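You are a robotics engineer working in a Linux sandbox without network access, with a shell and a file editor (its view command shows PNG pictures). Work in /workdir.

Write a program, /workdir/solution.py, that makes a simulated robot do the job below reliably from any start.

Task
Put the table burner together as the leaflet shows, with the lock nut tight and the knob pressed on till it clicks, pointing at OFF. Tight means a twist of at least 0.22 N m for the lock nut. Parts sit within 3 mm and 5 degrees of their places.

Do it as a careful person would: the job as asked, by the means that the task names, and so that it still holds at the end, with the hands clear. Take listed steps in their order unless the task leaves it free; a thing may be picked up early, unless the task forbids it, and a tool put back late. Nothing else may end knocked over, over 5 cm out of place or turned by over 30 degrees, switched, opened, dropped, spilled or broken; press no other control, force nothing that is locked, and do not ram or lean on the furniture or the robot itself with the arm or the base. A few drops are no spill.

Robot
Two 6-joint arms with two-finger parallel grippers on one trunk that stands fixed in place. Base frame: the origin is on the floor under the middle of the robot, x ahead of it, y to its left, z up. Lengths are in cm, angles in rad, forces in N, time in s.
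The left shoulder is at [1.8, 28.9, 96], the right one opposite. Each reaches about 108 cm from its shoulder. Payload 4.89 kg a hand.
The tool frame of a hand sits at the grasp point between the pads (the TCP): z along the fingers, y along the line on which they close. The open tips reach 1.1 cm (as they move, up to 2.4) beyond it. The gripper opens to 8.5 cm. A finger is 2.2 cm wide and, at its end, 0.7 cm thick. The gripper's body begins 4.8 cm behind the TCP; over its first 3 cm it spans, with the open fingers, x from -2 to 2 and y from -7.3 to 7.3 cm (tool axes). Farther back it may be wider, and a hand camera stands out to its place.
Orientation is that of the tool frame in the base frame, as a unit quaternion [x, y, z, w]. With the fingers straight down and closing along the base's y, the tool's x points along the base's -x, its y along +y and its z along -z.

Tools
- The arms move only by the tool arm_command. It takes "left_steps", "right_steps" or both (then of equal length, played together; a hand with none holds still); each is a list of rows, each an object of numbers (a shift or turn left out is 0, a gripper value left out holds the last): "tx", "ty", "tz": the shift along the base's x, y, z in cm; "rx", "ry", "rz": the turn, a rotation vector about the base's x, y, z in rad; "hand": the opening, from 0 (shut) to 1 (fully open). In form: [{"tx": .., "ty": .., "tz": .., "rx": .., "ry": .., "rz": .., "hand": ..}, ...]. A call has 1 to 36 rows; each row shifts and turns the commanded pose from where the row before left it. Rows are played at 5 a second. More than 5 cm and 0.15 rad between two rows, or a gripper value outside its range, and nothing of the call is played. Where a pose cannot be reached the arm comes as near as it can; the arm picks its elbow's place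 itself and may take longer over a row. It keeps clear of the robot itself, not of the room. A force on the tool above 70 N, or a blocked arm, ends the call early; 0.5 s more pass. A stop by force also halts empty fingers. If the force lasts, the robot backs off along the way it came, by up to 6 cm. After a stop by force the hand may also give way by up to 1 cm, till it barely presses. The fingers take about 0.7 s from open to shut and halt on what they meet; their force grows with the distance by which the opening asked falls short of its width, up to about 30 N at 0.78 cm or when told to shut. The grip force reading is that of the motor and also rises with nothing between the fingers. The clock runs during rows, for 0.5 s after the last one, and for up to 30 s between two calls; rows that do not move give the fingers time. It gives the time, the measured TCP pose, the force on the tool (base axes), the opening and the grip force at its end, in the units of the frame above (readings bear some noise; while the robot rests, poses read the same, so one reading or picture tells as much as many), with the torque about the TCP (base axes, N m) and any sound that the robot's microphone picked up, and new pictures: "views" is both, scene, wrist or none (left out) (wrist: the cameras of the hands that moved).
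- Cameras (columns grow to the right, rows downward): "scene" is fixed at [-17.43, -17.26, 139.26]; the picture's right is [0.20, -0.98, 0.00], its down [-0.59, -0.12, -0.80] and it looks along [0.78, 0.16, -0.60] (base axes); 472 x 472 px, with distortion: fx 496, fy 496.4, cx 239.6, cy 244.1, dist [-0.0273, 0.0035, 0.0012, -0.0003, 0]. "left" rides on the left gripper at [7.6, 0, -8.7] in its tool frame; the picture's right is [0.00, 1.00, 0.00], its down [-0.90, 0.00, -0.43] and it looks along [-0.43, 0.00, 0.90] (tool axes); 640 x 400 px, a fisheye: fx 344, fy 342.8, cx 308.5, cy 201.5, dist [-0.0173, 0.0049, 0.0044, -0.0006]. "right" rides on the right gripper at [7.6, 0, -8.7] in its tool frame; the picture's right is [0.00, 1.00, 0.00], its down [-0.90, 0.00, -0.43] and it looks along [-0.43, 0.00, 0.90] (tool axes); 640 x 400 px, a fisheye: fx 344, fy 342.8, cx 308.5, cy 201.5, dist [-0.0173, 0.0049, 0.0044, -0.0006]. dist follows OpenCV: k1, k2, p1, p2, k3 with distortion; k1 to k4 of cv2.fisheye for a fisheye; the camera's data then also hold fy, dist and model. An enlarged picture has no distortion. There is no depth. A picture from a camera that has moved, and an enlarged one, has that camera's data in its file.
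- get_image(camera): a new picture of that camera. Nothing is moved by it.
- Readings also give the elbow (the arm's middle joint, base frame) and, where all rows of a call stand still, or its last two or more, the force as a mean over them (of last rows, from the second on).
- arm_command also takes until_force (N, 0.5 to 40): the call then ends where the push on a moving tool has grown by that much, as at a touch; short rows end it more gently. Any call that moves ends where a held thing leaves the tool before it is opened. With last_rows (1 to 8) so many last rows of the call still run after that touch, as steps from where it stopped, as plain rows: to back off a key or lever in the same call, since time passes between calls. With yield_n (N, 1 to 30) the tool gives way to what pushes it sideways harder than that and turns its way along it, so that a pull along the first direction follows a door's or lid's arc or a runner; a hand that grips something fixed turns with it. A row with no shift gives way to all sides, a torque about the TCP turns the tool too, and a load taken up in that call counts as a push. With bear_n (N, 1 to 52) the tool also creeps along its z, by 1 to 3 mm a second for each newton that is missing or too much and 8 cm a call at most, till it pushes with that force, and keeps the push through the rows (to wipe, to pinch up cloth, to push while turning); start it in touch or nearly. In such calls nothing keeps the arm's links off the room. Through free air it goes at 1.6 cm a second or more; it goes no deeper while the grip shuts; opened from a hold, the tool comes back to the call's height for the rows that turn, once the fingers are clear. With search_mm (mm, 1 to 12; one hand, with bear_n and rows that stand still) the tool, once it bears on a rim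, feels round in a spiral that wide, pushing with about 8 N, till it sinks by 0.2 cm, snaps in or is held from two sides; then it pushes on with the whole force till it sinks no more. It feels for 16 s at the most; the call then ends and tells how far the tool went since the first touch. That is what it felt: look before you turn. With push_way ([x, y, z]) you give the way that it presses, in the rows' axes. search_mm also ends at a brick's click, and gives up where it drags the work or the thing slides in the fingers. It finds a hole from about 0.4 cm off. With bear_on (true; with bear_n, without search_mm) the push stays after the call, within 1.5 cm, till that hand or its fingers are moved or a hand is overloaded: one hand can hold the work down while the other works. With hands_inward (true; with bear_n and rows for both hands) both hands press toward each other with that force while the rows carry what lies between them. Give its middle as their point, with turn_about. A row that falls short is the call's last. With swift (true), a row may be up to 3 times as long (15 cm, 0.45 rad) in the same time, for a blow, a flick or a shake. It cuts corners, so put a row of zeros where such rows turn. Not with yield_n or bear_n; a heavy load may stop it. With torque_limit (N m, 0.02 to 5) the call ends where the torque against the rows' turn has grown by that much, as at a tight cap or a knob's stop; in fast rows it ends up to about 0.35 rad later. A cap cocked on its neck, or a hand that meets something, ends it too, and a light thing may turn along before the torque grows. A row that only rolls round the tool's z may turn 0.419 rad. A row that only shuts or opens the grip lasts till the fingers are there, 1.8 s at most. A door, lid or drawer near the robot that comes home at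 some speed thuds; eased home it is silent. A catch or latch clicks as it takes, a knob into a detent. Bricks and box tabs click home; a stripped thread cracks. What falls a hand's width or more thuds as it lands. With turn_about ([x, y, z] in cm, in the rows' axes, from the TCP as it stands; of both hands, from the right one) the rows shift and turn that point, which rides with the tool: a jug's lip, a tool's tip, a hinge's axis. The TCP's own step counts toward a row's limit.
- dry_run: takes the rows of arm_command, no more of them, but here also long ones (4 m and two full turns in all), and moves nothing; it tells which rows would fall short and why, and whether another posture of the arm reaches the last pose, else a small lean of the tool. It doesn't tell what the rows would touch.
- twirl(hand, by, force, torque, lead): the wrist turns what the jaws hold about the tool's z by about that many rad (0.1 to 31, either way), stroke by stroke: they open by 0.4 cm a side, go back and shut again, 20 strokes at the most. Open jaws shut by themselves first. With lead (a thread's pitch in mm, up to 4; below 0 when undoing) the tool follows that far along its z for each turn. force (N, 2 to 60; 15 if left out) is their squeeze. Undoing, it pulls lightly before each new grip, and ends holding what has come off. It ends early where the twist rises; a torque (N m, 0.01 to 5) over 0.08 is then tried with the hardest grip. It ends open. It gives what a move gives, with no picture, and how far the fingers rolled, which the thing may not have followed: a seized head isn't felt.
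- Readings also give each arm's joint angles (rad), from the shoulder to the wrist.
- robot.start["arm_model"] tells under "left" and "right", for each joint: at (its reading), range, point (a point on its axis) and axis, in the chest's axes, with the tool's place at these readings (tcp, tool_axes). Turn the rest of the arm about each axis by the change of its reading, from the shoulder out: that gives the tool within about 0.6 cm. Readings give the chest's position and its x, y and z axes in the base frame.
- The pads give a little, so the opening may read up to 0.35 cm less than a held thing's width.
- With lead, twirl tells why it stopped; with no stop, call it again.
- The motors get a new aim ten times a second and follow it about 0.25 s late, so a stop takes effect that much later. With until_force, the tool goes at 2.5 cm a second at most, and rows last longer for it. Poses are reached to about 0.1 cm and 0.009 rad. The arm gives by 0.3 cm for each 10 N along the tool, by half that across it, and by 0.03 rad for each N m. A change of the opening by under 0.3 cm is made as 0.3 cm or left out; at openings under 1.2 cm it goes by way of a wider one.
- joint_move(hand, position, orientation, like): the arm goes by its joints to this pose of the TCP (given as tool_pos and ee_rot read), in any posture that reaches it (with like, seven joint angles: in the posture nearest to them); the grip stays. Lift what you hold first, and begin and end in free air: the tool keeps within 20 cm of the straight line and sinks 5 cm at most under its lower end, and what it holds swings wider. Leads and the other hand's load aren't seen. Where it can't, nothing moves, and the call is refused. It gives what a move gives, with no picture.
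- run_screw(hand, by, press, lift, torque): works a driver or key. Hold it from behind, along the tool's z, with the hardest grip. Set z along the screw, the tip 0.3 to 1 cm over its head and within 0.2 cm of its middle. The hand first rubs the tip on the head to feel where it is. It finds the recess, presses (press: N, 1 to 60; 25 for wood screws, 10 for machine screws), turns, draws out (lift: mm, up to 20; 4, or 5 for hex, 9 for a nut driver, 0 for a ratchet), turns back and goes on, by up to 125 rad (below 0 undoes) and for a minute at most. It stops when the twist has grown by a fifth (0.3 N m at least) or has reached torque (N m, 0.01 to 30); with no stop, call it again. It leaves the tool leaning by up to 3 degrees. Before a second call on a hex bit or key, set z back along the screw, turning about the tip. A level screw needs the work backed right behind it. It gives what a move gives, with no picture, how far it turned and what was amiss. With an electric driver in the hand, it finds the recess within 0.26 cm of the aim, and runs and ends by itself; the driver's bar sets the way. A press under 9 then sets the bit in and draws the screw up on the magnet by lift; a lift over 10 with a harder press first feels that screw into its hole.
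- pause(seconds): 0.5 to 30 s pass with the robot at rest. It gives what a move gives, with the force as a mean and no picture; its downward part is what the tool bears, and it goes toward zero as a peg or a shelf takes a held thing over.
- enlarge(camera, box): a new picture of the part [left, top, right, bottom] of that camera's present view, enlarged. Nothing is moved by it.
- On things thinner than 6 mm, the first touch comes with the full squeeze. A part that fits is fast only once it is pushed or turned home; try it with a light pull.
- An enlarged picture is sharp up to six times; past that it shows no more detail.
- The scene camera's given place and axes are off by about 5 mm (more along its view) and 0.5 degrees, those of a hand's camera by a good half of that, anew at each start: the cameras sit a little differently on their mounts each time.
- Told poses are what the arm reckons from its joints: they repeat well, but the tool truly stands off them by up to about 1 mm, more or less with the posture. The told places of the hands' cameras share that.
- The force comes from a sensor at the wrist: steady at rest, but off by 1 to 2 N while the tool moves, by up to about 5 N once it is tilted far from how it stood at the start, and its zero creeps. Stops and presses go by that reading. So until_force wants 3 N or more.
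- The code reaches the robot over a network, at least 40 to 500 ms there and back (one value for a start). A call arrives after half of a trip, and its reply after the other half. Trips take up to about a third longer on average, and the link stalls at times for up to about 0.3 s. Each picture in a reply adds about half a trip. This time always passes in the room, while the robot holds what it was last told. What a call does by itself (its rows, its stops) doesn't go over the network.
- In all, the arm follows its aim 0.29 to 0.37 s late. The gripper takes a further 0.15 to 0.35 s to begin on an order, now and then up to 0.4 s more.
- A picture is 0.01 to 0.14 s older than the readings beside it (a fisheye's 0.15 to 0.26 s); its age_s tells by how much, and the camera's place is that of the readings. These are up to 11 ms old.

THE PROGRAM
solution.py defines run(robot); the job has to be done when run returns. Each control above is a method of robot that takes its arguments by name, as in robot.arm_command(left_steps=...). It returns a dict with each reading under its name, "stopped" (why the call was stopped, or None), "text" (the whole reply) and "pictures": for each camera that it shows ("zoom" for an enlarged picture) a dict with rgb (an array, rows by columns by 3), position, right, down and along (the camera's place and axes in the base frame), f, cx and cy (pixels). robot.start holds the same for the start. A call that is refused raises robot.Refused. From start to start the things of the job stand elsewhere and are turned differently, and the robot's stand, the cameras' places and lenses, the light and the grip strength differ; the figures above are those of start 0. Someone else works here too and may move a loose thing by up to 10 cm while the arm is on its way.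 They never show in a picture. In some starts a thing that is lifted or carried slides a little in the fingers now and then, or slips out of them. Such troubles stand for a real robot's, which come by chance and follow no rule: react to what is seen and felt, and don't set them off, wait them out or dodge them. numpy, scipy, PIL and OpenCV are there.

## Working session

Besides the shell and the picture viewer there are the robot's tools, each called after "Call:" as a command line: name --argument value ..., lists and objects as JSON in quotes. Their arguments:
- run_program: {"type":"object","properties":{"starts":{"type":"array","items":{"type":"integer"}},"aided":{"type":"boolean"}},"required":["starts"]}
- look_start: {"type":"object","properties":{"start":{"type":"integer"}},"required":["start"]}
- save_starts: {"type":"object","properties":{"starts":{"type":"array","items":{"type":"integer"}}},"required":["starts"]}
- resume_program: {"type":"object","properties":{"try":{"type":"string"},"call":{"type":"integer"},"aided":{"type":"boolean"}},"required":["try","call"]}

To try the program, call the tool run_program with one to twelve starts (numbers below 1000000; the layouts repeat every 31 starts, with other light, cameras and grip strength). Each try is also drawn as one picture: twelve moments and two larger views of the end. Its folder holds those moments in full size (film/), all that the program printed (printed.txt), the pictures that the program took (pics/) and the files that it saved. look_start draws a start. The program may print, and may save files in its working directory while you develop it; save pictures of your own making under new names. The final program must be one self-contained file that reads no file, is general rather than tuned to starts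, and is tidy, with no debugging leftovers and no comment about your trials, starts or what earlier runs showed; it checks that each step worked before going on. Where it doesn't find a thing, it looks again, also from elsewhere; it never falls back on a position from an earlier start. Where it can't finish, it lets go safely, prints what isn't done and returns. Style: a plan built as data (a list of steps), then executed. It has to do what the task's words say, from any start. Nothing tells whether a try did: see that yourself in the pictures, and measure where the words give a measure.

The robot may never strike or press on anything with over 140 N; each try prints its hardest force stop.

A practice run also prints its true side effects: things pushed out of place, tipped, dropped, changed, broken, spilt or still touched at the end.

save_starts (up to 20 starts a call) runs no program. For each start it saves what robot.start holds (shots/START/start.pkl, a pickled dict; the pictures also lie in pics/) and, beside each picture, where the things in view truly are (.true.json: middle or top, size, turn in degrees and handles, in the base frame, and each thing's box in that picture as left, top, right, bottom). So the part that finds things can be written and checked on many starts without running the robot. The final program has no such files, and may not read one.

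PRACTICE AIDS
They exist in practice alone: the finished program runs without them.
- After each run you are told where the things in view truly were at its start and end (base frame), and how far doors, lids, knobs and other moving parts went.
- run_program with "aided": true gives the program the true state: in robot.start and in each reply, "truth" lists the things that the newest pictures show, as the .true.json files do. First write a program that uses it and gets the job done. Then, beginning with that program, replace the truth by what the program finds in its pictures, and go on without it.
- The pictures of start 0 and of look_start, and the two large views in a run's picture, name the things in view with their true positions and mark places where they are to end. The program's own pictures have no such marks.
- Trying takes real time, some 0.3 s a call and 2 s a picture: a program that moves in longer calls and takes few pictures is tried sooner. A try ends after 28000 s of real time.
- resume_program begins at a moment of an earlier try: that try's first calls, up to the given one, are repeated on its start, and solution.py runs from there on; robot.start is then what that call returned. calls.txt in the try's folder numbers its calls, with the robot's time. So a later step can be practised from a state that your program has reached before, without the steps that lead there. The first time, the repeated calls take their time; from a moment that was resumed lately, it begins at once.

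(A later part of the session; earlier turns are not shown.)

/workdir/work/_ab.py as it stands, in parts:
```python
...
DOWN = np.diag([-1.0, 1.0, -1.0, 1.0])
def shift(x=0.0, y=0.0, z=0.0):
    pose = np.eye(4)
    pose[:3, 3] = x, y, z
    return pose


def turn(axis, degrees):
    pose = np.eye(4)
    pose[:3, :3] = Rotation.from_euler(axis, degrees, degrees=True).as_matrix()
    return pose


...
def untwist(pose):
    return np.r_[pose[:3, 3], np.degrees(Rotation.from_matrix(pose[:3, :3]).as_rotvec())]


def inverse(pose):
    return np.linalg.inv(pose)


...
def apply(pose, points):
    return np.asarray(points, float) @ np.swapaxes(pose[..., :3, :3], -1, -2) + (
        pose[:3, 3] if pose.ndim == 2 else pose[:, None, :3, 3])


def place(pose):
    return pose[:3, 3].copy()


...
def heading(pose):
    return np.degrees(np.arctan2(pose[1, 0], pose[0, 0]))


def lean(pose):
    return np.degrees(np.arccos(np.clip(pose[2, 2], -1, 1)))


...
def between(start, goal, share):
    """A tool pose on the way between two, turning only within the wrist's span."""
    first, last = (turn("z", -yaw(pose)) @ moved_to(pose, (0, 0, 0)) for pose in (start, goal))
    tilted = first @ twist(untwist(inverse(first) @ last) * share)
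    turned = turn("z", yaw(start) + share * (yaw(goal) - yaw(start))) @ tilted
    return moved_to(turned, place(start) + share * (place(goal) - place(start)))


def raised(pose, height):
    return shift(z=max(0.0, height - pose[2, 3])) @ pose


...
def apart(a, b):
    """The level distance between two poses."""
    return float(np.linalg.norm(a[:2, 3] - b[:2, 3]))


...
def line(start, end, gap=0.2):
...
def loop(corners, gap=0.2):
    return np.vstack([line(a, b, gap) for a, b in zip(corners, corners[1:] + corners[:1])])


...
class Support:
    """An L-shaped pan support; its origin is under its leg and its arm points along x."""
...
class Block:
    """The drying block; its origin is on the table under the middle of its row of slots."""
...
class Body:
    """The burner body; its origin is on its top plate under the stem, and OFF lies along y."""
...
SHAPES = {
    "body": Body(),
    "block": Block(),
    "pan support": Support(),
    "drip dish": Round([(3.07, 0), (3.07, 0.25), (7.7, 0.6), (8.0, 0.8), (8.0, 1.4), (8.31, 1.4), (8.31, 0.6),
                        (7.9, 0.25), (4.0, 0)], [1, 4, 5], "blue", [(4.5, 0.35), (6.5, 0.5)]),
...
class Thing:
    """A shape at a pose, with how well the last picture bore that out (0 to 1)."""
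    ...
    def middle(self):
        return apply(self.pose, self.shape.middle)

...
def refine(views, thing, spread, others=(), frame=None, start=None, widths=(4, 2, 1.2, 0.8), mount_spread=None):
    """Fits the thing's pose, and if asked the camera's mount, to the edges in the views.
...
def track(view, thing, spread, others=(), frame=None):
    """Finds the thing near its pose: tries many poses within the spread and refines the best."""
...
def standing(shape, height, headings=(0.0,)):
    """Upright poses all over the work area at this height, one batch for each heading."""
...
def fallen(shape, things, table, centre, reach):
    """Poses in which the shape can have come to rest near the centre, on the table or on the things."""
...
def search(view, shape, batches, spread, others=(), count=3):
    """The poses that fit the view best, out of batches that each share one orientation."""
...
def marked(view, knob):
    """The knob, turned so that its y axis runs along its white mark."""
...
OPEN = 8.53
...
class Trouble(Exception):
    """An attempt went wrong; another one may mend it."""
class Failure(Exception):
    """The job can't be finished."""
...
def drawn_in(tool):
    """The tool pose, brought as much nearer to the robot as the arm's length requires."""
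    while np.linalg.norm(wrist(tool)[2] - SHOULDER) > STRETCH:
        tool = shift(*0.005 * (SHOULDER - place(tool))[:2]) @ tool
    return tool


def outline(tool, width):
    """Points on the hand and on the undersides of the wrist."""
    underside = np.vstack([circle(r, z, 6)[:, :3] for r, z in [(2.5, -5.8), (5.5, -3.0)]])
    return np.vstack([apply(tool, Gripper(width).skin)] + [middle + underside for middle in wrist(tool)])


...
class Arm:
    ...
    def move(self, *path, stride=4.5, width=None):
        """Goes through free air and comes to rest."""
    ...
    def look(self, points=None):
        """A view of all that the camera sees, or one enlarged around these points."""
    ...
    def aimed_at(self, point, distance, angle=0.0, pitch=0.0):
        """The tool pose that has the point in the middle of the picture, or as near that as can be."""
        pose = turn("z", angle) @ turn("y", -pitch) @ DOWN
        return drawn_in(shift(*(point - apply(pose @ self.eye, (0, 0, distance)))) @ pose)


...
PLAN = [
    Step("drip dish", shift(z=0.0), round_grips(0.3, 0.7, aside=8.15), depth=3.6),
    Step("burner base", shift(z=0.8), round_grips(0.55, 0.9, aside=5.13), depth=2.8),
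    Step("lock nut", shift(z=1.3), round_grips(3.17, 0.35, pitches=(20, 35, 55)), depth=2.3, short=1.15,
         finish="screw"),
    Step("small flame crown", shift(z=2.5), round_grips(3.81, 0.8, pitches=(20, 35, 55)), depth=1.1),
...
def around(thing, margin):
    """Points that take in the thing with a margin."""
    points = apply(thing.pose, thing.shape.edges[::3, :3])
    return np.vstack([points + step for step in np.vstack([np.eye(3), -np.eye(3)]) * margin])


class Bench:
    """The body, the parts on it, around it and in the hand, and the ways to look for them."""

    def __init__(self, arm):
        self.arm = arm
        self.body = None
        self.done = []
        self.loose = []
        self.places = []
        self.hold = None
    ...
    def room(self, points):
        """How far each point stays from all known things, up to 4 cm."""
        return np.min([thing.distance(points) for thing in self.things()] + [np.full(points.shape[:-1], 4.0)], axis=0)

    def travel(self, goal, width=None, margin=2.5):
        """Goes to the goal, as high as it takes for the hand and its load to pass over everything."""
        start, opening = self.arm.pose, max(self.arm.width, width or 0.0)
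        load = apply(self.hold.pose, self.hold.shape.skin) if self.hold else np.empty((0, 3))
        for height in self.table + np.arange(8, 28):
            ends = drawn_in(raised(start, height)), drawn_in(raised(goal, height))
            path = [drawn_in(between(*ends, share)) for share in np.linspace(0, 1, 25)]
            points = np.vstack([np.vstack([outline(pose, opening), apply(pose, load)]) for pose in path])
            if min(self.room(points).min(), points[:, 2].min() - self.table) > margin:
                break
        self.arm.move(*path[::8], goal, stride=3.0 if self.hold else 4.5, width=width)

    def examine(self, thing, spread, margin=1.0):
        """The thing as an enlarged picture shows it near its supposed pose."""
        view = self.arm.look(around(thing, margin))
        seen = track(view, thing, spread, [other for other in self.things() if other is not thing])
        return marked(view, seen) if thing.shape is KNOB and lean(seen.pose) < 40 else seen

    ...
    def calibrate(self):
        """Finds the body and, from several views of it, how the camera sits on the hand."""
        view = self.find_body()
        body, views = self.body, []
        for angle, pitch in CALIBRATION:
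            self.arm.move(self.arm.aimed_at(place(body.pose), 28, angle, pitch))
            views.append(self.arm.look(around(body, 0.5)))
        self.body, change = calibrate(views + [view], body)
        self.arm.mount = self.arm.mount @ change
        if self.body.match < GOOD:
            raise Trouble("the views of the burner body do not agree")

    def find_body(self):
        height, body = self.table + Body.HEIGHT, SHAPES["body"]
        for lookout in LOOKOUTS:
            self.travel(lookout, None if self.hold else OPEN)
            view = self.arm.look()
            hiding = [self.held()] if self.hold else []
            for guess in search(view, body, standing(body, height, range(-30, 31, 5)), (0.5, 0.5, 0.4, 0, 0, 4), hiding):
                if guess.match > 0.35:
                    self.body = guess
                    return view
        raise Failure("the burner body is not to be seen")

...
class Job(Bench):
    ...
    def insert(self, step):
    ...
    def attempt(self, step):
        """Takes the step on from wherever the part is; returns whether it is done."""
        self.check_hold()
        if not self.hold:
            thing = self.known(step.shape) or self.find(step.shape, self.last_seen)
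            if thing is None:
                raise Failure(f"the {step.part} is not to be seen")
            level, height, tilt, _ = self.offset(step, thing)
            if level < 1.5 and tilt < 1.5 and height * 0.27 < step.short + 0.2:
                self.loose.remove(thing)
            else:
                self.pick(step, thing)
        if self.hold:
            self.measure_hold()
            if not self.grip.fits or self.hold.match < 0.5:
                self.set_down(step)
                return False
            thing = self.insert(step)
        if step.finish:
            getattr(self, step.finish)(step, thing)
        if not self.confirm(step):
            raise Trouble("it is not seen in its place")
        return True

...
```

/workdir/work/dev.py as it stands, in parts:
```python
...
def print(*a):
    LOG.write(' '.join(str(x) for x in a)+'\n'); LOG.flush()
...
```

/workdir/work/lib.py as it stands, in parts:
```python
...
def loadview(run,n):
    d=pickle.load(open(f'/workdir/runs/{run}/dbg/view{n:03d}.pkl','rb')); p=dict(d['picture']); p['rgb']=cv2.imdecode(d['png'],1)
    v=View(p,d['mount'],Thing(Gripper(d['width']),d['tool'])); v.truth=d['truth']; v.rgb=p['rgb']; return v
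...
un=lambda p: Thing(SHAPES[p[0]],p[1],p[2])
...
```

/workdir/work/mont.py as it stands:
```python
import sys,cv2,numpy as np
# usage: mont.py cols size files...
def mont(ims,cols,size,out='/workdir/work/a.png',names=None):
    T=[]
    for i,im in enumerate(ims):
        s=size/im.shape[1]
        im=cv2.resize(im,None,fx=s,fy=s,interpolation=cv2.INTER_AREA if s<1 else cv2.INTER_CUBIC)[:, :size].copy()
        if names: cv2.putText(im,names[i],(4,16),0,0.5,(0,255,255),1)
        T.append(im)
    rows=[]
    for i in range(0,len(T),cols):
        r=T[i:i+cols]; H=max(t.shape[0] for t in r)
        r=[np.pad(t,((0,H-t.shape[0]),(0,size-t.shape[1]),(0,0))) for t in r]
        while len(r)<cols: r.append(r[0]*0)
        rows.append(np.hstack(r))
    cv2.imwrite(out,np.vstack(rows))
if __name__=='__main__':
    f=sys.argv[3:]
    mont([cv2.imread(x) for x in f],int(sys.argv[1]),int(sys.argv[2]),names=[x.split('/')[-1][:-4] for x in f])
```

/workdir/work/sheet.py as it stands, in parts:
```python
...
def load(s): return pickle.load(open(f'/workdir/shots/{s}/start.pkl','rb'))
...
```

View /workdir/work/a.png

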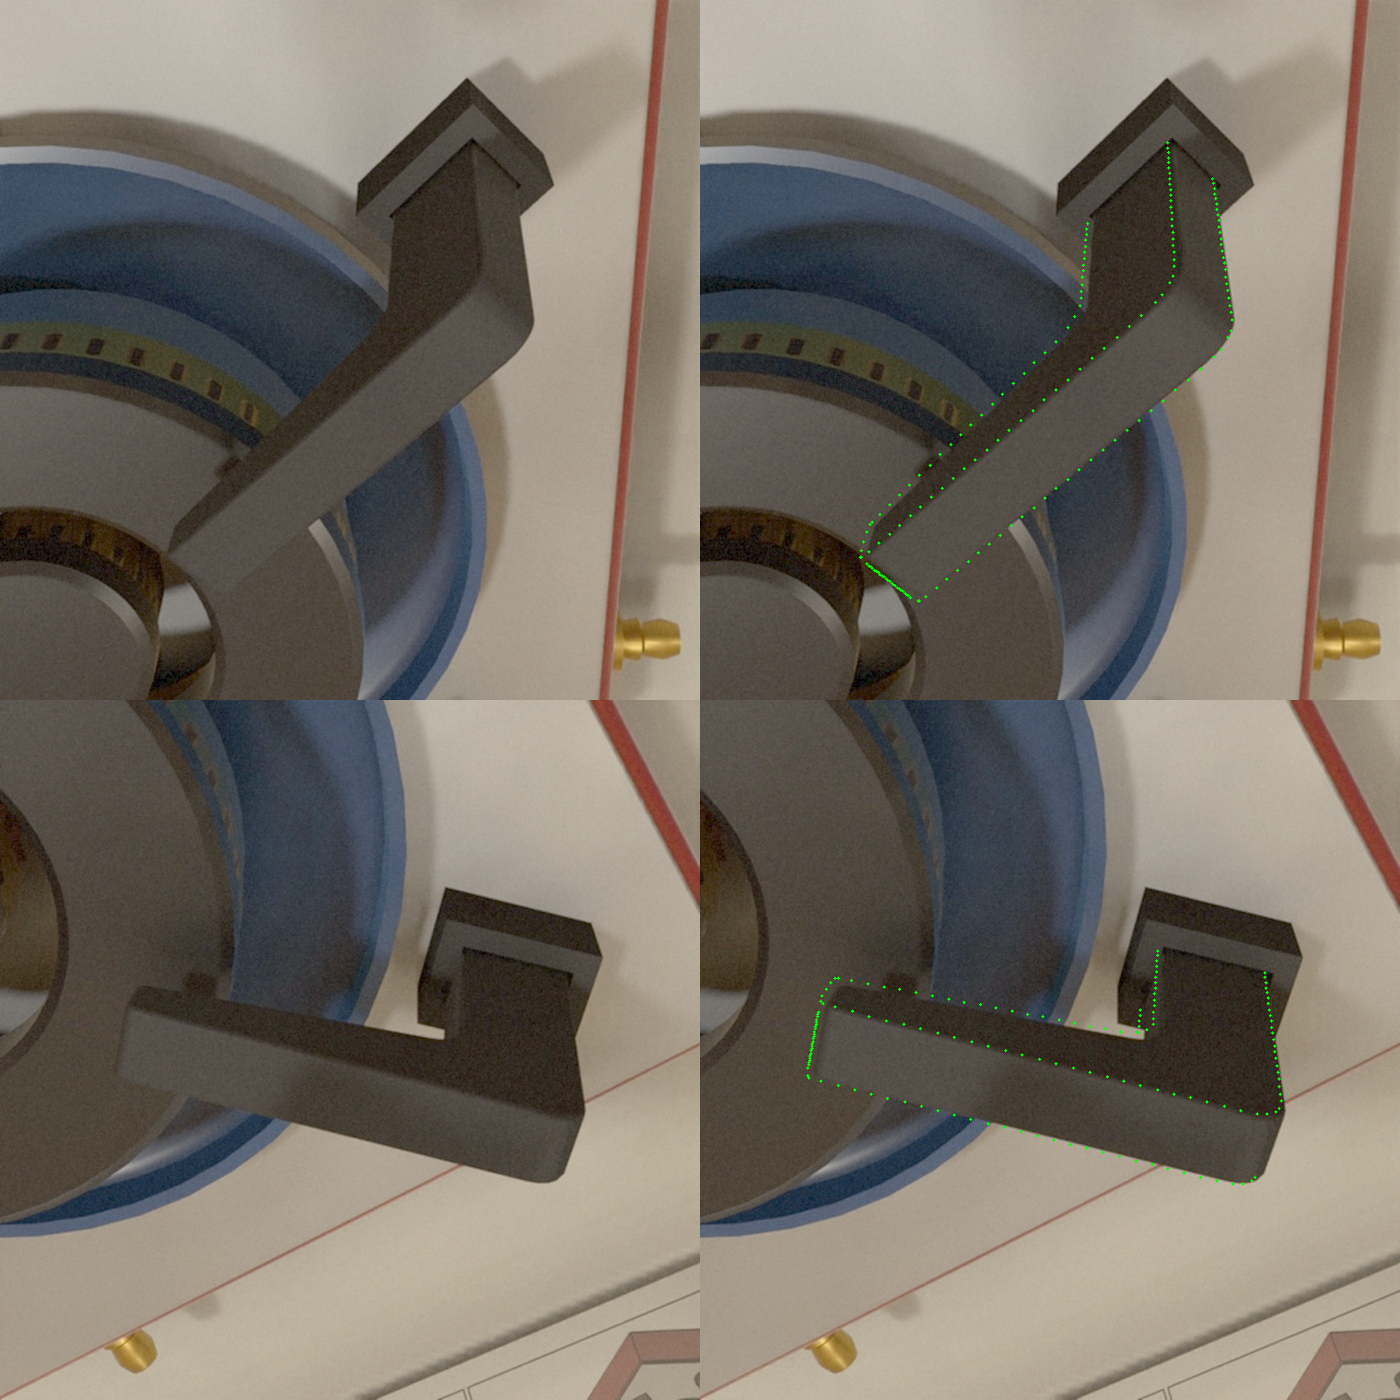

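```bash
cd /workdir/work && cat > t_sup3.py <<'E'
import sys; sys.path.insert(0,'/workdir/work')
from lib import *
recs=[]
for run,ns in (('014_start6',(186,194,202,204,207)),('014_start8',(190,198,206,208,211))):
    seen=set()
    for n,th,sp,ot,r,fr in pickle.load(open(f'/workdir/runs/{run}/dbg/tracks.pkl','rb')):
        if n in ns and n not in seen and th[0]=='pan support':
            seen.add(n); side=n in ns[2:4]
            recs.append((n,loadview(run,n),th[1] if side else r[1],[un(o) for o in ot],side))
print([r[0] for r in recs])
def make(p):
    tip,top,ut,uc,half,leg,cx=p
    class S(Support):
        HALF=half
        OUTLINE=[(-leg,0.0),(-leg,top-.5),(-leg+.15,top-.15),(-leg+.5,top),(tip-.1,top),(tip,top-.1),(tip,ut+.08),(tip-.1,ut),(cx,uc),(leg,uc-(cx-leg)*1.0-1e-3),(leg,0.0)]
        def __init__(s):
            Support.__init__(s)
            faces=[[(x,y,z) for x,z in s.OUTLINE] for y in (-half,half)]
            across=[line((x,-half,z),(x,half,z),0.1) for x,z in [(-leg,0.0),(leg,0.0),(tip-.03,top-.03)]]
            s.edges=np.vstack([loop(f,0.25) for f in faces]+across)
    return S()
def score(p,show=False):
    s=make(p); m=[]
    for n,v,pose,ot,side in recs:
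        t=refine([v],Thing(s,pose),(0.1,0.1,0.04,1,1,1),ot,widths=(4,2,1.2,0.8))[0]
        m.append(t.match*(2 if side else 1))
        if show: print(n,untwist(inverse(pose)@t.pose),round(t.match,2))
    return np.sum(m)/14
p=np.array([5.8,7.4,6.42,5.75,.6,1.0,1.35]); best=score(p,True); print(best)
for step in (.1,.05,.03,.015):
    for i in range(7):
        for sg in (-1,1):
            while True:
                q=p.copy(); q[i]+=sg*step*(.5 if i in (4,5) else 1)
                if q[6]<q[5]+.02: break
                s=score(q)
                if s>best+1e-4: p,best=q,s
                else: break
    print(step,p.round(3).tolist(),best,flush=True)
score(p,True)
E
time python3 t_sup3.py
```

```text
[186, 194, 202, 204, 207, 190, 198, 206, 208, 211]
186 [ 0.    0.   -0.    0.04 -0.    0.  ] 0.94
194 [-0.   -0.    0.   -0.01  0.03 -0.  ] 0.91
202 [-0.06  0.12 -0.05  0.83  0.7   0.88] 0.59
204 [-0.14  0.13 -0.01  0.7   1.05  0.56] 0.62
207 [ 0.    0.   -0.    0.01  0.02 -0.  ] 0.91
190 [ 0.    0.   -0.    0.01 -0.01  0.  ] 0.95
198 [ 0.01 -0.   -0.01 -0.05 -0.1  -0.04] 0.92
206 [-0.11  0.09 -0.04  0.06  1.7   0.41] 0.62
208 [-0.06  0.15 -0.01  0.51  0.25  0.15] 0.6
211 [ 0.   -0.   -0.   -0.01 -0.01 -0.  ] 0.95
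0.7465879924621724
0.1 [5.8, 7.2, 6.42, 5.65, 0.6, 0.95, 1.15] 0.7702567262370918
0.05 [5.9, 7.2, 6.42, 5.65, 0.6, 0.95, 1.15] 0.7845811475384842
0.03 [5.9, 7.2, 6.42, 5.65, 0.6, 0.95, 1.15] 0.7845811475384842
0.015 [5.9, 7.2, 6.42, 5.665, 0.6, 0.95, 1.15] 0.7848521427643586
186 [ 0.09 -0.    0.06 -0.02 -1.2  -0.02] 0.93
194 [-0.06  0.    0.06  0.01 -2.31 -0.07] 0.89
202 [-0.07  0.05  0.01 -0.11  0.63  0.3 ] 0.67
204 [-0.03  0.03 -0.02 -0.57 -0.58 -0.49] 0.71
207 [ 0.08 -0.    0.06 -0.04 -1.17 -0.05] 0.9
190 [ 0.08 -0.01  0.06 -0.11 -1.26 -0.02] 0.94
198 [-0.05  0.    0.04  0.   -2.38 -0.03] 0.88
206 [-0.13 -0.02 -0.03 -0.89  1.44  0.53] 0.68
208 [-0.06 -0.01 -0.02 -1.27 -0.38 -0.38] 0.68
211 [ 0.09 -0.    0.05 -0.04 -1.06 -0.  ] 0.94
real	0m19.153s
user	0m19.179s
sys	0m0.152s
```

```bash
cd /workdir && grep -n "twirl" runs/014_start*/log.txt | cut -c1-520; grep -n "STEP 7" -A38 runs/014_start8/log.txt | cut -c1-300; cat runs/014_start8/printed.txt; tail -5 runs/014_start8/calls.txt | cut -c1-300
```

```text
runs/014_start6/log.txt:109:[83 245s]     twirl 0 {'hand': 'right', 'by': 31, 'lead': 1.5, 'torque': 0.33}  [55.6, -3.27, 84.6] F [0.2, -0.3, -0.3] M [0.05, 0.01, 0.01] w 4.75 0.10 fingers rolled: 17.977 | strokes: 7
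runs/014_start6/log.txt:110:[84 312s]     twirl 0 {'hand': 'right', 'by': 31, 'lead': 1.5, 'torque': 0.33}  [55.5, -3.33, 84.24] F [0.3, -0.3, -0.8] M [0.06, 0.01, 0.01] w 4.72 0.00 fingers rolled: 15.708 | strokes: 6
runs/014_start6/log.txt:111:[85 351s]     twirl 0 {'hand': 'right', 'by': 31, 'lead': 1.5, 'torque': 0.33}  [55.57, -3.26, 84.27] F [0.4, -0.9, -0.6] M [0.15, 0.02, 0.02] w 4.72 0.00 fingers rolled: 4.381 | strokes: 4 | stopped: the twist at the wrist rose to the torque asked for
runs/014_start8/log.txt:111:[86 224s]     twirl 0 {'hand': 'right', 'by': 31, 'lead': 1.5, 'torque': 0.33}  [57.47, -3.62, 84.38] F [-0.2, 0.8, -0.2] M [-0.1, -0.02, -0.03] w 4.79 0.00 fingers rolled: 17.977 | strokes: 7
runs/014_start8/log.txt:112:[87 288s]     twirl 0 {'hand': 'right', 'by': 31, 'lead': 1.5, 'torque': 0.33}  [57.42, -3.62, 84.05] F [0.1, 0.5, 0.3] M [-0.07, 0.03, -0.03] w 4.79 0.20 fingers rolled: 15.708 | strokes: 6
runs/014_start8/log.txt:113:[88 325s]     twirl 0 {'hand': 'right', 'by': 31, 'lead': 1.5, 'torque': 0.33}  [57.4, -3.62, 83.91] F [-0.2, 0.1, 0.2] M [0.02, -0.02, -0.04] w 4.76 0.00 fingers rolled: 4.468 | strokes: 4 | stopped: the twist at the wrist rose to the torque asked for
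207:[163 458s] ==== STEP 7 gas knob
208-[164 463s]     arm_command 10  [4.63] [40.61, -16.98, 81.76] F [0.2, 0.4, 0.2] M [-0.04, 0.04, -0.03] w 4.65 0.00 
209-[165 463s] track gas knob at [ 40.61 -16.9   74.01] lean 0.0 head 15.6 change [0.02 0.03 0.03 0.   0.   0.  ] match 0.91 colour 0.78 0.6s ('TRUE', [40.6, -16.9, 75.1], [74.0, 76.3], 16.0, 0)
210-[166 465s]     arm_command 3   [40.63, -16.83, 79.23] F [-0.1, 0.7, 1.1] M [-0.09, 0.0, -0.04] w 4.65 0.00 
211-[167 467s]     arm_command 5 {'until_force': 5.0}  [40.6, -16.96, 77.22] F [0.0, 0.4, 0.9] M [-0.04, 0.01, -0.03] w 4.65 0.00 
212-[168 469s]     arm_command 2  [0.0] [40.6, -16.97, 77.23] F [-0.1, 0.5, 0.9] M [-0.05, -0.01, -0.04] w 3.25 30.40 
213-[169 471s]     arm_command 7   [40.6, -16.96, 80.17] F [-0.1, 0.5, -0.3] M [-0.08, 0.0, -0.04] w 3.25 29.80 
214-[170 471s] track gas knob at [ 40.58 -16.87  76.98] lean 0.2 head 15.6 change [-0.02  0.03  0.03  0.23  0.05  0.  ] match 0.89 colour 0.11 0.5s ('TRUE', [40.6, -16.9, 78.1], [77.0, 79.3], 16.0, 0)
215-[171 475s]     arm_command 12   [57.48, -16.5, 86.66] F [-0.6, 0.6, 0.0] M [-0.05, -0.07, -0.03] w 3.25 29.00 
216-[172 475s] track body at [57.43 -3.58 79.99] lean 0.1 head 0.4 change [-0.01 -0.01  0.   -0.    0.   -0.02] match 0.92 colour 1.00 0.6s ('TRUE', [57.5, -4.8, 78.8], [74.0, 83.6], 1.0, 0)
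217-[173 475s] track gas knob at [ 57.48 -16.46  83.44] lean 0.5 head 0.8 change [-0.01 -0.   -0.03  0.11  0.11  0.  ] match 0.88 colour 0.28 0.5s ('TRUE', [57.5, -16.5, 84.6], [83.4, 85.8], 1.0, 0)
218-[174 478s]     arm_command 4   [57.58, -16.37, 85.41] F [-0.2, 0.7, 0.5] M [-0.11, -0.02, -0.02] w 3.25 30.40 
219-[175 478s] track gas knob at [ 57.56 -16.34  82.23] lean 0.1 head 0.5 change [-0.02 -0.04  0.04 -0.05  0.03  0.  ] match 0.89 colour 0.39 0.6s ('TRUE', [57.6, -16.3, 83.4], [82.2, 84.5], -2.0, 0)
220-[176 480s]     arm_command 3 {'until_force': 5.0}  [57.49, -16.43, 84.98] F [-0.2, 0.9, 0.7] M [-0.12, 0.0, -0.03] w 3.25 30.30 
221-[177 481s]     arm_command 8 {'until_force': 5.0}  [57.57, -16.44, 84.38] F [0.2, 1.7, -0.7] M [-0.1, 0.01, -0.05] w 3.25 29.40 stopped in row 4 (right hand): the force on the tool changed by as much as was asked; the commanded pose now lies on the row's line, as far along as the tool got
222-[177 481s] gap 0.98
223-[178 488s]     arm_command 2 {'bear_n': 10, 'search_mm': 4, 'push_way': [0, 0, -1]}  [57.49, -16.39, 83.53] F [0.3, 0.1, 2.1] M [-0.04, 0.08, -0.04] w 3.25 29.90 the right tool went since the first touch: [-0.12, 0.03, 0.02] | stopped in row 2 (right hand): it sank and bears again, or is held fr
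224-[178 488s] gap after search 0.13
225-[179 489s]     arm_command 2  [4.23] [57.49, -16.39, 83.54] F [0.3, 0.2, 0.5] M [-0.04, 0.07, -0.04] w 4.23 0.00 
226-[180 491s]     arm_command 6   [57.39, -16.4, 87.5] F [0.1, -0.1, 0.1] M [0.02, 0.03, -0.03] w 4.23 0.00 
227-[181 494s]     arm_command 7  [0.0] [57.58, -16.34, 87.94] F [0.0, 0.1, 0.8] M [0.0, 0.02, -0.03] w 0.00 24.00 
228-[182 495s]     arm_command 3   [57.48, -16.42, 85.74] F [-0.1, 0.9, 0.7] M [-0.11, -0.02, -0.02] w 0.00 24.30 
229-[183 499s]     arm_command 18 {'until_force': 24.0}  [57.5, -16.41, 84.88] F [0.5, 0.7, 1.6] M [-0.05, -0.02, -0.03] w 0.00 19.60 heard: snap | stopped in row 15 (right hand): the force on the tool changed by as much as was asked; the commanded pose now lies on the row's line, as far along as th
230-[184 501s]     arm_command 6   [57.49, -16.36, 87.88] F [0.4, 0.7, -0.2] M [-0.08, 0.07, -0.03] w 0.00 24.20 
231-[185 504s]     arm_command 7  [4.63] [57.58, -16.43, 87.97] F [-0.9, 0.6, -0.1] M [-0.09, -0.11, -0.04] w 4.59 0.00 
232-[186 504s] track gas knob at [ 57.57 -16.36  80.18] lean 0.1 head 0.4 change [ 0.03  0.03 -0.04  0.03  0.04 -0.  ] match 0.86 colour 0.78 0.5s ('TRUE', [57.6, -16.3, 81.4], [80.2, 82.5], -1.0, 0)
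233-[187 507s]     arm_command 7  [8.53] [54.94, -16.39, 94.34] F [0.1, 0.7, -0.1] M [-0.1, 0.01, -0.03] w 8.48 0.10 
234-[188 507s] track gas knob at [ 57.54 -16.38  80.17] lean 0.1 head 0.4 change [ 0.    0.01 -0.06  0.04  0.04  0.  ] match 0.93 colour 0.94 0.5s ('TRUE', [57.6, -16.3, 81.4], [80.2, 82.5], -1.0, 0)
235-[188 507s] confirm gas knob [ 0.    0.01 -0.06  0.04  0.04 -1.06] 0.93
236-[188 507s] ==== STEP 8 pan support
237-[189 512s]     arm_command 16  [2.61] [85.86, 8.83, 86.12] F [-0.2, 0.9, -0.4] M [-0.08, -0.06, -0.06] w 2.63 0.00 
238-[190 512s] track pan support at [87.13  8.92 74.42] lean 2.7 head 4.6 change [ 0.08  0.03  0.01 -0.03 -0.29 -0.  ] match 0.96 colour 0.92 0.6s ('TRUE', [89.6, 9.1, 78.1], [74.3, 82.0], -175.0, 2)
239-[191 515s]     arm_command 3   [86.79, 8.85, 83.7] F [0.3, 0.3, 0.4] M [-0.02, 0.04, -0.05] w 2.63 0.10 
240-[192 516s]     arm_command 5 {'until_force': 5.0}  [87.37, 8.94, 81.84] F [-0.4, 0.8, 0.6] M [-0.06, -0.05, -0.05] w 2.63 0.00 
241-[193 518s]     arm_command 2  [0.0] [87.37, 8.94, 81.85] F [0.0, 0.8, 0.0] M [-0.07, -0.02, -0.06] w 1.20 29.40 
242-[194 520s]     arm_command 7   [87.4, 8.92, 84.8] F [-0.2, 1.4, -1.5] M [-0.16, -0.03, -0.09] w 1.20 29.90 
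243-[195 520s] track pan support at [87.15  8.92 77.37] lean 2.8 head 4.5 change [ 0.01  0.02 -0.   -0.26 -0.02 -0.13] match 0.94 colour 1.00 0.6s ('TRUE', [89.6, 9.1, 81.1], [77.2, 84.9], -175.0, 3)
244-[196 526s]     arm_command 21   [49.95, 3.81, 91.26] F [0.7, 1.8, -1.0] M [-0.15, 0.13, -0.07] w 1.20 30.10 
245-[197 526s] track body at [57.39 -3.56 79.99] lean 0.1 head 0.4 change [-0.05  0.01  0.   -0.    0.    0.  ] match 0.88 colour 1.00 0.7s ('TRUE', [57.5, -4.8, 78.8], [74.0, 83.6], 1.0, 0)
The pan support: it is not seen in its place
The pan support: it does not go into its place
The pan support: it does not go into its place
The pan support: the burner body had to be looked for again
The pan support: it does not go into its place
The pan support: the burner body had to be looked for again
The pan support: it does not go into its place
The pan support: it does not go into its place
Not finished: the pan support could not be put on
277 702.2 s arm_command
278 712.7 s arm_command
279 714.2 s arm_command
280 717.5 s arm_command
281 717.6 s get_image
```

```bash
cd /workdir && grep -h "track body" runs/014_start*/log.txt | cut -c1-150 | awk '{print $1,$(NF-12),$0}' | grep -o "change.*colour" | head -40; cp -r src src_v2
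cat > src/e_bench.py <<'E'
# ---------------------------------------------------------------------------------------------
# Knowing what is where
# ---------------------------------------------------------------------------------------------

TABLE_GUESS = 74.0
LOOKOUTS = [shift(x, y, z) @ turn("z", angle) @ DOWN for x, y, z, angle in [
    (52, -6, 104, 0), (30, -7, 103, 0), (72, -6, 101, 0), (70, -20, 102, 25), (42, -18, 102, 60), (62, 4, 104, -50)]]
CALIBRATION = [(0, 25), (100, 5), (50, -15), (-50, -15), (-100, 5)]
GOOD = 0.62
BODY, BLOCK, KNOB, SUPPORT = (SHAPES[name] for name in ("body", "block", "gas knob", "pan support"))


def around(thing, margin):
    """Points that take in the thing with a margin."""
    points = apply(thing.pose, thing.shape.edges[::3, :3])
    return np.vstack([points + step for step in np.vstack([np.eye(3), -np.eye(3)]) * margin])


class Bench:
    """The body, the parts on it, around it and in the hand, and the ways to look for them."""

    def __init__(self, arm):
        self.arm = arm
        self.body = None
        self.done = []
        self.loose = []
        self.hold = None

    @property
    def table(self):
        return self.body.pose[2, 3] - Body.HEIGHT if self.body else TABLE_GUESS

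    def seated(self, step):
        return Thing(step.shape, self.body.pose @ step.seat)

    def held(self):
        return replace(self.hold, pose=self.arm.pose @ self.hold.pose)

    def things(self):
        return [self.body, *map(self.seated, self.done), *self.loose] if self.body else []

    def known(self, shape):
        return [thing for thing in self.loose if thing.shape is shape]

    def room(self, points):
        """How far each point stays from all known things, up to 4 cm."""
        return np.min([thing.distance(points) for thing in self.things()] + [np.full(points.shape[:-1], 4.0)], axis=0)

    def travel(self, goal, width=None, margin=2.5):
        """Goes to the goal, as high as it takes for the hand and its load to pass over everything."""
        start, opening = self.arm.pose, max(self.arm.width, width or 0.0)
        load = apply(self.hold.pose, self.hold.shape.skin) if self.hold else np.empty((0, 3))
        for height in self.table + np.arange(8, 28):
            ends = drawn_in(raised(start, height)), drawn_in(raised(goal, height))
            path = [drawn_in(between(*ends, share)) for share in np.linspace(0, 1, 25)]
            points = np.vstack([np.vstack([outline(pose, opening), apply(pose, load)]) for pose in path])
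            if min(self.room(points).min(), points[:, 2].min() - self.table) > margin:
                break
        self.arm.move(*path[::8], goal, stride=3.0 if self.hold else 4.5, width=None if self.hold else width)

    def examine(self, thing, spread):
        """The thing as an enlarged picture shows it near its supposed pose."""
        view = self.arm.look(around(thing, 1.0))
        seen = track(view, thing, spread, self.things())
        return marked(view, seen) if thing.shape is KNOB and lean(seen.pose) < 40 else seen

    # --- the body ---

    def before_body(self):
        """The things that can hide the body."""
        return [*map(self.seated, self.done), *([self.held()] if self.hold else [])]

    def find_body(self):
        for lookout in LOOKOUTS:
            self.travel(lookout, OPEN)
            view = self.arm.look()
            poses = standing(BODY, self.table + Body.HEIGHT, range(-30, 31, 5))
            for guess in search(view, BODY, poses, (0.5, 0.5, 0 if self.body else 0.4, 0, 0, 4), self.before_body()):
                if guess.match > 0.35:
                    return guess, view
        raise Failure("the burner body is not to be seen")

    def calibrate(self):
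        """Finds the body and, from several views of it, how the camera sits on the hand."""
        guess, view = self.find_body()
        views = [view]
        for angle, pitch in CALIBRATION:
            self.arm.move(self.arm.aimed_at(place(guess.pose), 28, angle, pitch))
            views.append(self.arm.look(around(guess, 0.5)))
        body, change = calibrate(views, guess)
        if body.match < GOOD:
            raise Trouble("the views of the burner body do not agree")
        self.body, self.arm.mount = body, self.arm.mount @ change

    def body_stays(self):
        """Tells whether the body is seen where it was; if not, finds out where it is now."""
        seen = track(self.arm.look(), self.body, (0.2, 0.2, 0, 0, 0, 0.7), self.before_body())
        in_sight = seen.match > GOOD
        if not in_sight:
            guess, _ = self.find_body()
            guess = replace(guess, pose=turn_upright(self.body.pose, guess.pose))
            seen = track(self.arm.look(around(guess, 1.0)), guess, (0.5, 0.5, 0, 0, 0, 2), self.before_body())
        change = inverse(self.body.pose) @ seen.pose
        if seen.match > GOOD and (apart(change, np.eye(4)) > 0.15 or abs(heading(change)) > 0.4):
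            self.body = seen
            return False
        return in_sight

    # --- the loose things ---

    def spot_standing(self, shape, view):
        """The thing, if the view shows it standing on the table."""
        spread = (0.5, 0.5, 0.1, 0, 0, 0 if shape.symmetric else 4)
        poses = standing(shape, self.table, (0,) if shape.symmetric else range(-45, 46, 5))
        for guess in search(view, shape, poses, spread, self.things()):
            near = np.linalg.norm(place(guess.pose) - place(view.camera)) < 50
            if guess.match > 0.4 and near and self.room(apply(guess.pose, shape.face)).min() > 0:
                seen = self.examine(guess, spread)
                if seen.match > GOOD:
                    return seen
        return None

    def spot_fallen(self, shape, view, centre, reach):
        """The part, if the view shows it lying in any way near the centre."""
        poses = fallen(shape, self.things(), self.table, centre, reach)
        spread = (0.6, 0.6, 0.6, 7, 7, 0 if shape.symmetric else 7)
        guesses = [guess for guess in search(view, shape, poses, spread, self.things(), 12) if guess.match > 0.35]
        if not guesses:
            return None
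        close = self.arm.look(around(guesses[0], 2.0))
        seen = max((track(close, guess, spread, self.things()) for guess in guesses[:5]), key=lambda fit: fit.match)
        return seen if seen.match > GOOD else None

    def take_stock(self):
        """Finds the parts that are still to be put on, from as many lookouts as it takes."""
        self.loose = []
        wanted = [step.shape for step in PLAN if step not in self.done and step.shape is not SUPPORT] + [BLOCK]
        for lookout in LOOKOUTS[1:] + LOOKOUTS[:1]:
            missing = [shape for shape in wanted if not self.known(shape)]
            if missing:
                self.travel(lookout, OPEN)
                view = self.arm.look()
                for shape in sorted(missing, key=lambda shape: -shape.radius):
                    self.loose += filter(None, [self.spot_standing(shape, view)])
        for block in self.known(BLOCK):
            self.travel(self.arm.aimed_at(block.middle(), 30, 0, 10), OPEN)
            view = self.arm.look(around(block, 6.0))
            slots = [Thing(SUPPORT, block.pose @ slot) for slot in Block.SLOTS]
            seen = [track(view, slot, (0.2, 0.2, 0.1, 1, 1, 1.5), self.things() + slots) for slot in slots]
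            self.loose += [support for support in seen if support.match > GOOD]

    def look_near(self, shape, point):
        """Looks for a part around the point where it was last seen."""
        centre = np.r_[point[:2], self.table + 3]
        for angle, distance in [(0, 33), (70, 30), (-70, 30)]:
            self.travel(self.arm.aimed_at(centre, distance, angle), OPEN)
            seen = self.spot_fallen(shape, self.arm.look(), centre, 13)
            if seen:
                return seen
        return None

    def look_everywhere(self, step):
        self.travel(LOOKOUTS[0], OPEN)
        self.body_stays()
        self.take_stock()
        if len(self.known(step.shape)) >= sum(other.part == step.part and other not in self.done for other in PLAN):
            return self.known(step.shape)[0]
        for lookout in LOOKOUTS:
            self.travel(lookout, OPEN)
            seen = self.spot_fallen(step.shape, self.arm.look(), apply(lookout, (-7, 0, 0)), 22)
            if seen:
                return seen
        raise Failure(f"the {step.part} is not to be seen")


E
git -C /workdir status 2>/dev/null | head -2
```

```text
change [-0.1   0.03  0.07  0.09 -0.17  0.02] match 0.93 colour
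change [-0.21 -0.25  0.08  0.11  0.1  -0.  ] match 0.96 colour
change [-0.11  0.03  0.05  0.24 -0.06 -0.04] match 0.97 colour
change [ 0.23 -0.11  0.05 -0.   -0.26 -0.06] match 0.96 colour
change [ 0.22 -0.23  0.08 -0.15 -0.12 -0.03] match 0.95 colour
change [ 0.01 -0.   -0.01  0.18 -0.13  0.02] match 0.88 colour
change [-0.    0.02  0.    0.   -0.    0.  ] match 0.92 colour
change [-0.06 -0.01  0.    0.   -0.    0.01] match 0.93 colour
change [-0.04 -0.02  0.    0.   -0.    0.03] match 0.92 colour
change [-0.05  0.01  0.    0.   -0.    0.01] match 0.94 colour
change [-0.04  0.    0.    0.   -0.    0.03] match 0.92 colour
change [-0.04  0.02  0.    0.   -0.   -0.  ] match 0.94 colour
change [-0.03 -0.02  0.    0.   -0.   -0.08] match 0.91 colour
change [ 0.03  0.    0.    0.   -0.   -0.01] match 0.92 colour
change [-0.05 -0.01  0.    0.   -0.    0.02] match 0.88 colour
change [-0.09  0.02  0.    0.   -0.    0.01] match 0.81 colour
change [-0.2  -0.06  0.    0.   -0.    0.44] match 0.82 colour
change [-0.17 -0.05  0.    0.   -0.    0.46] match 0.81 colour
change [-0.2  -0.05  0.    0.   -0.    0.48] match 0.79 colour
change [-0.19 -0.05  0.    0.   -0.    0.47] match 0.78 colour
change [-0.22 -0.04  0.    0.   -0.    0.49] match 0.80 colour
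change [-0.21 -0.07  0.    0.   -0.    0.49] match 0.80 colour
change [-0.07  0.09 -0.1  -0.22  0.13 -0.09] match 0.94 colour
change [ 0.54 -0.21 -0.01 -0.15 -0.02 -0.04] match 0.97 colour
change [ 0.28 -0.08  0.14 -0.16  0.04  0.03] match 0.97 colour
change [ 0.2   0.31  0.15 -0.08  0.08  0.04] match 0.97 colour
change [ 0.42  0.55  0.05 -0.05  0.09  0.03] match 0.96 colour
change [ 0.    0.   -0.01 -0.14 -0.02 -0.03] match 0.90 colour
change [-0.03 -0.01  0.   -0.    0.    0.04] match 0.93 colour
change [-0.03  0.    0.   -0.    0.    0.03] match 0.95 colour
change [-0.06 -0.01  0.   -0.    0.    0.01] match 0.93 colour
change [-0.03 -0.01 -0.   -0.    0.    0.02] match 0.94 colour
change [-0.03 -0.02  0.   -0.    0.    0.  ] match 0.92 colour
change [-0.04 -0.03  0.   -0.    0.    0.  ] match 0.91 colour
change [-0.04 -0.06  0.   -0.    0.   -0.02] match 0.91 colour
change [-0.01 -0.01  0.   -0.    0.   -0.02] match 0.92 colour
change [-0.05  0.01  0.   -0.    0.    0.  ] match 0.88 colour
change [-0.06 -0.01  0.   -0.    0.   -0.  ] match 0.79 colour
change [-0.08 -0.05  0.   -0.    0.    0.28] match 0.80 colour
change [-0.25 -0.08  0.   -0.    0.    0.7 ] match 0.81 colour
```

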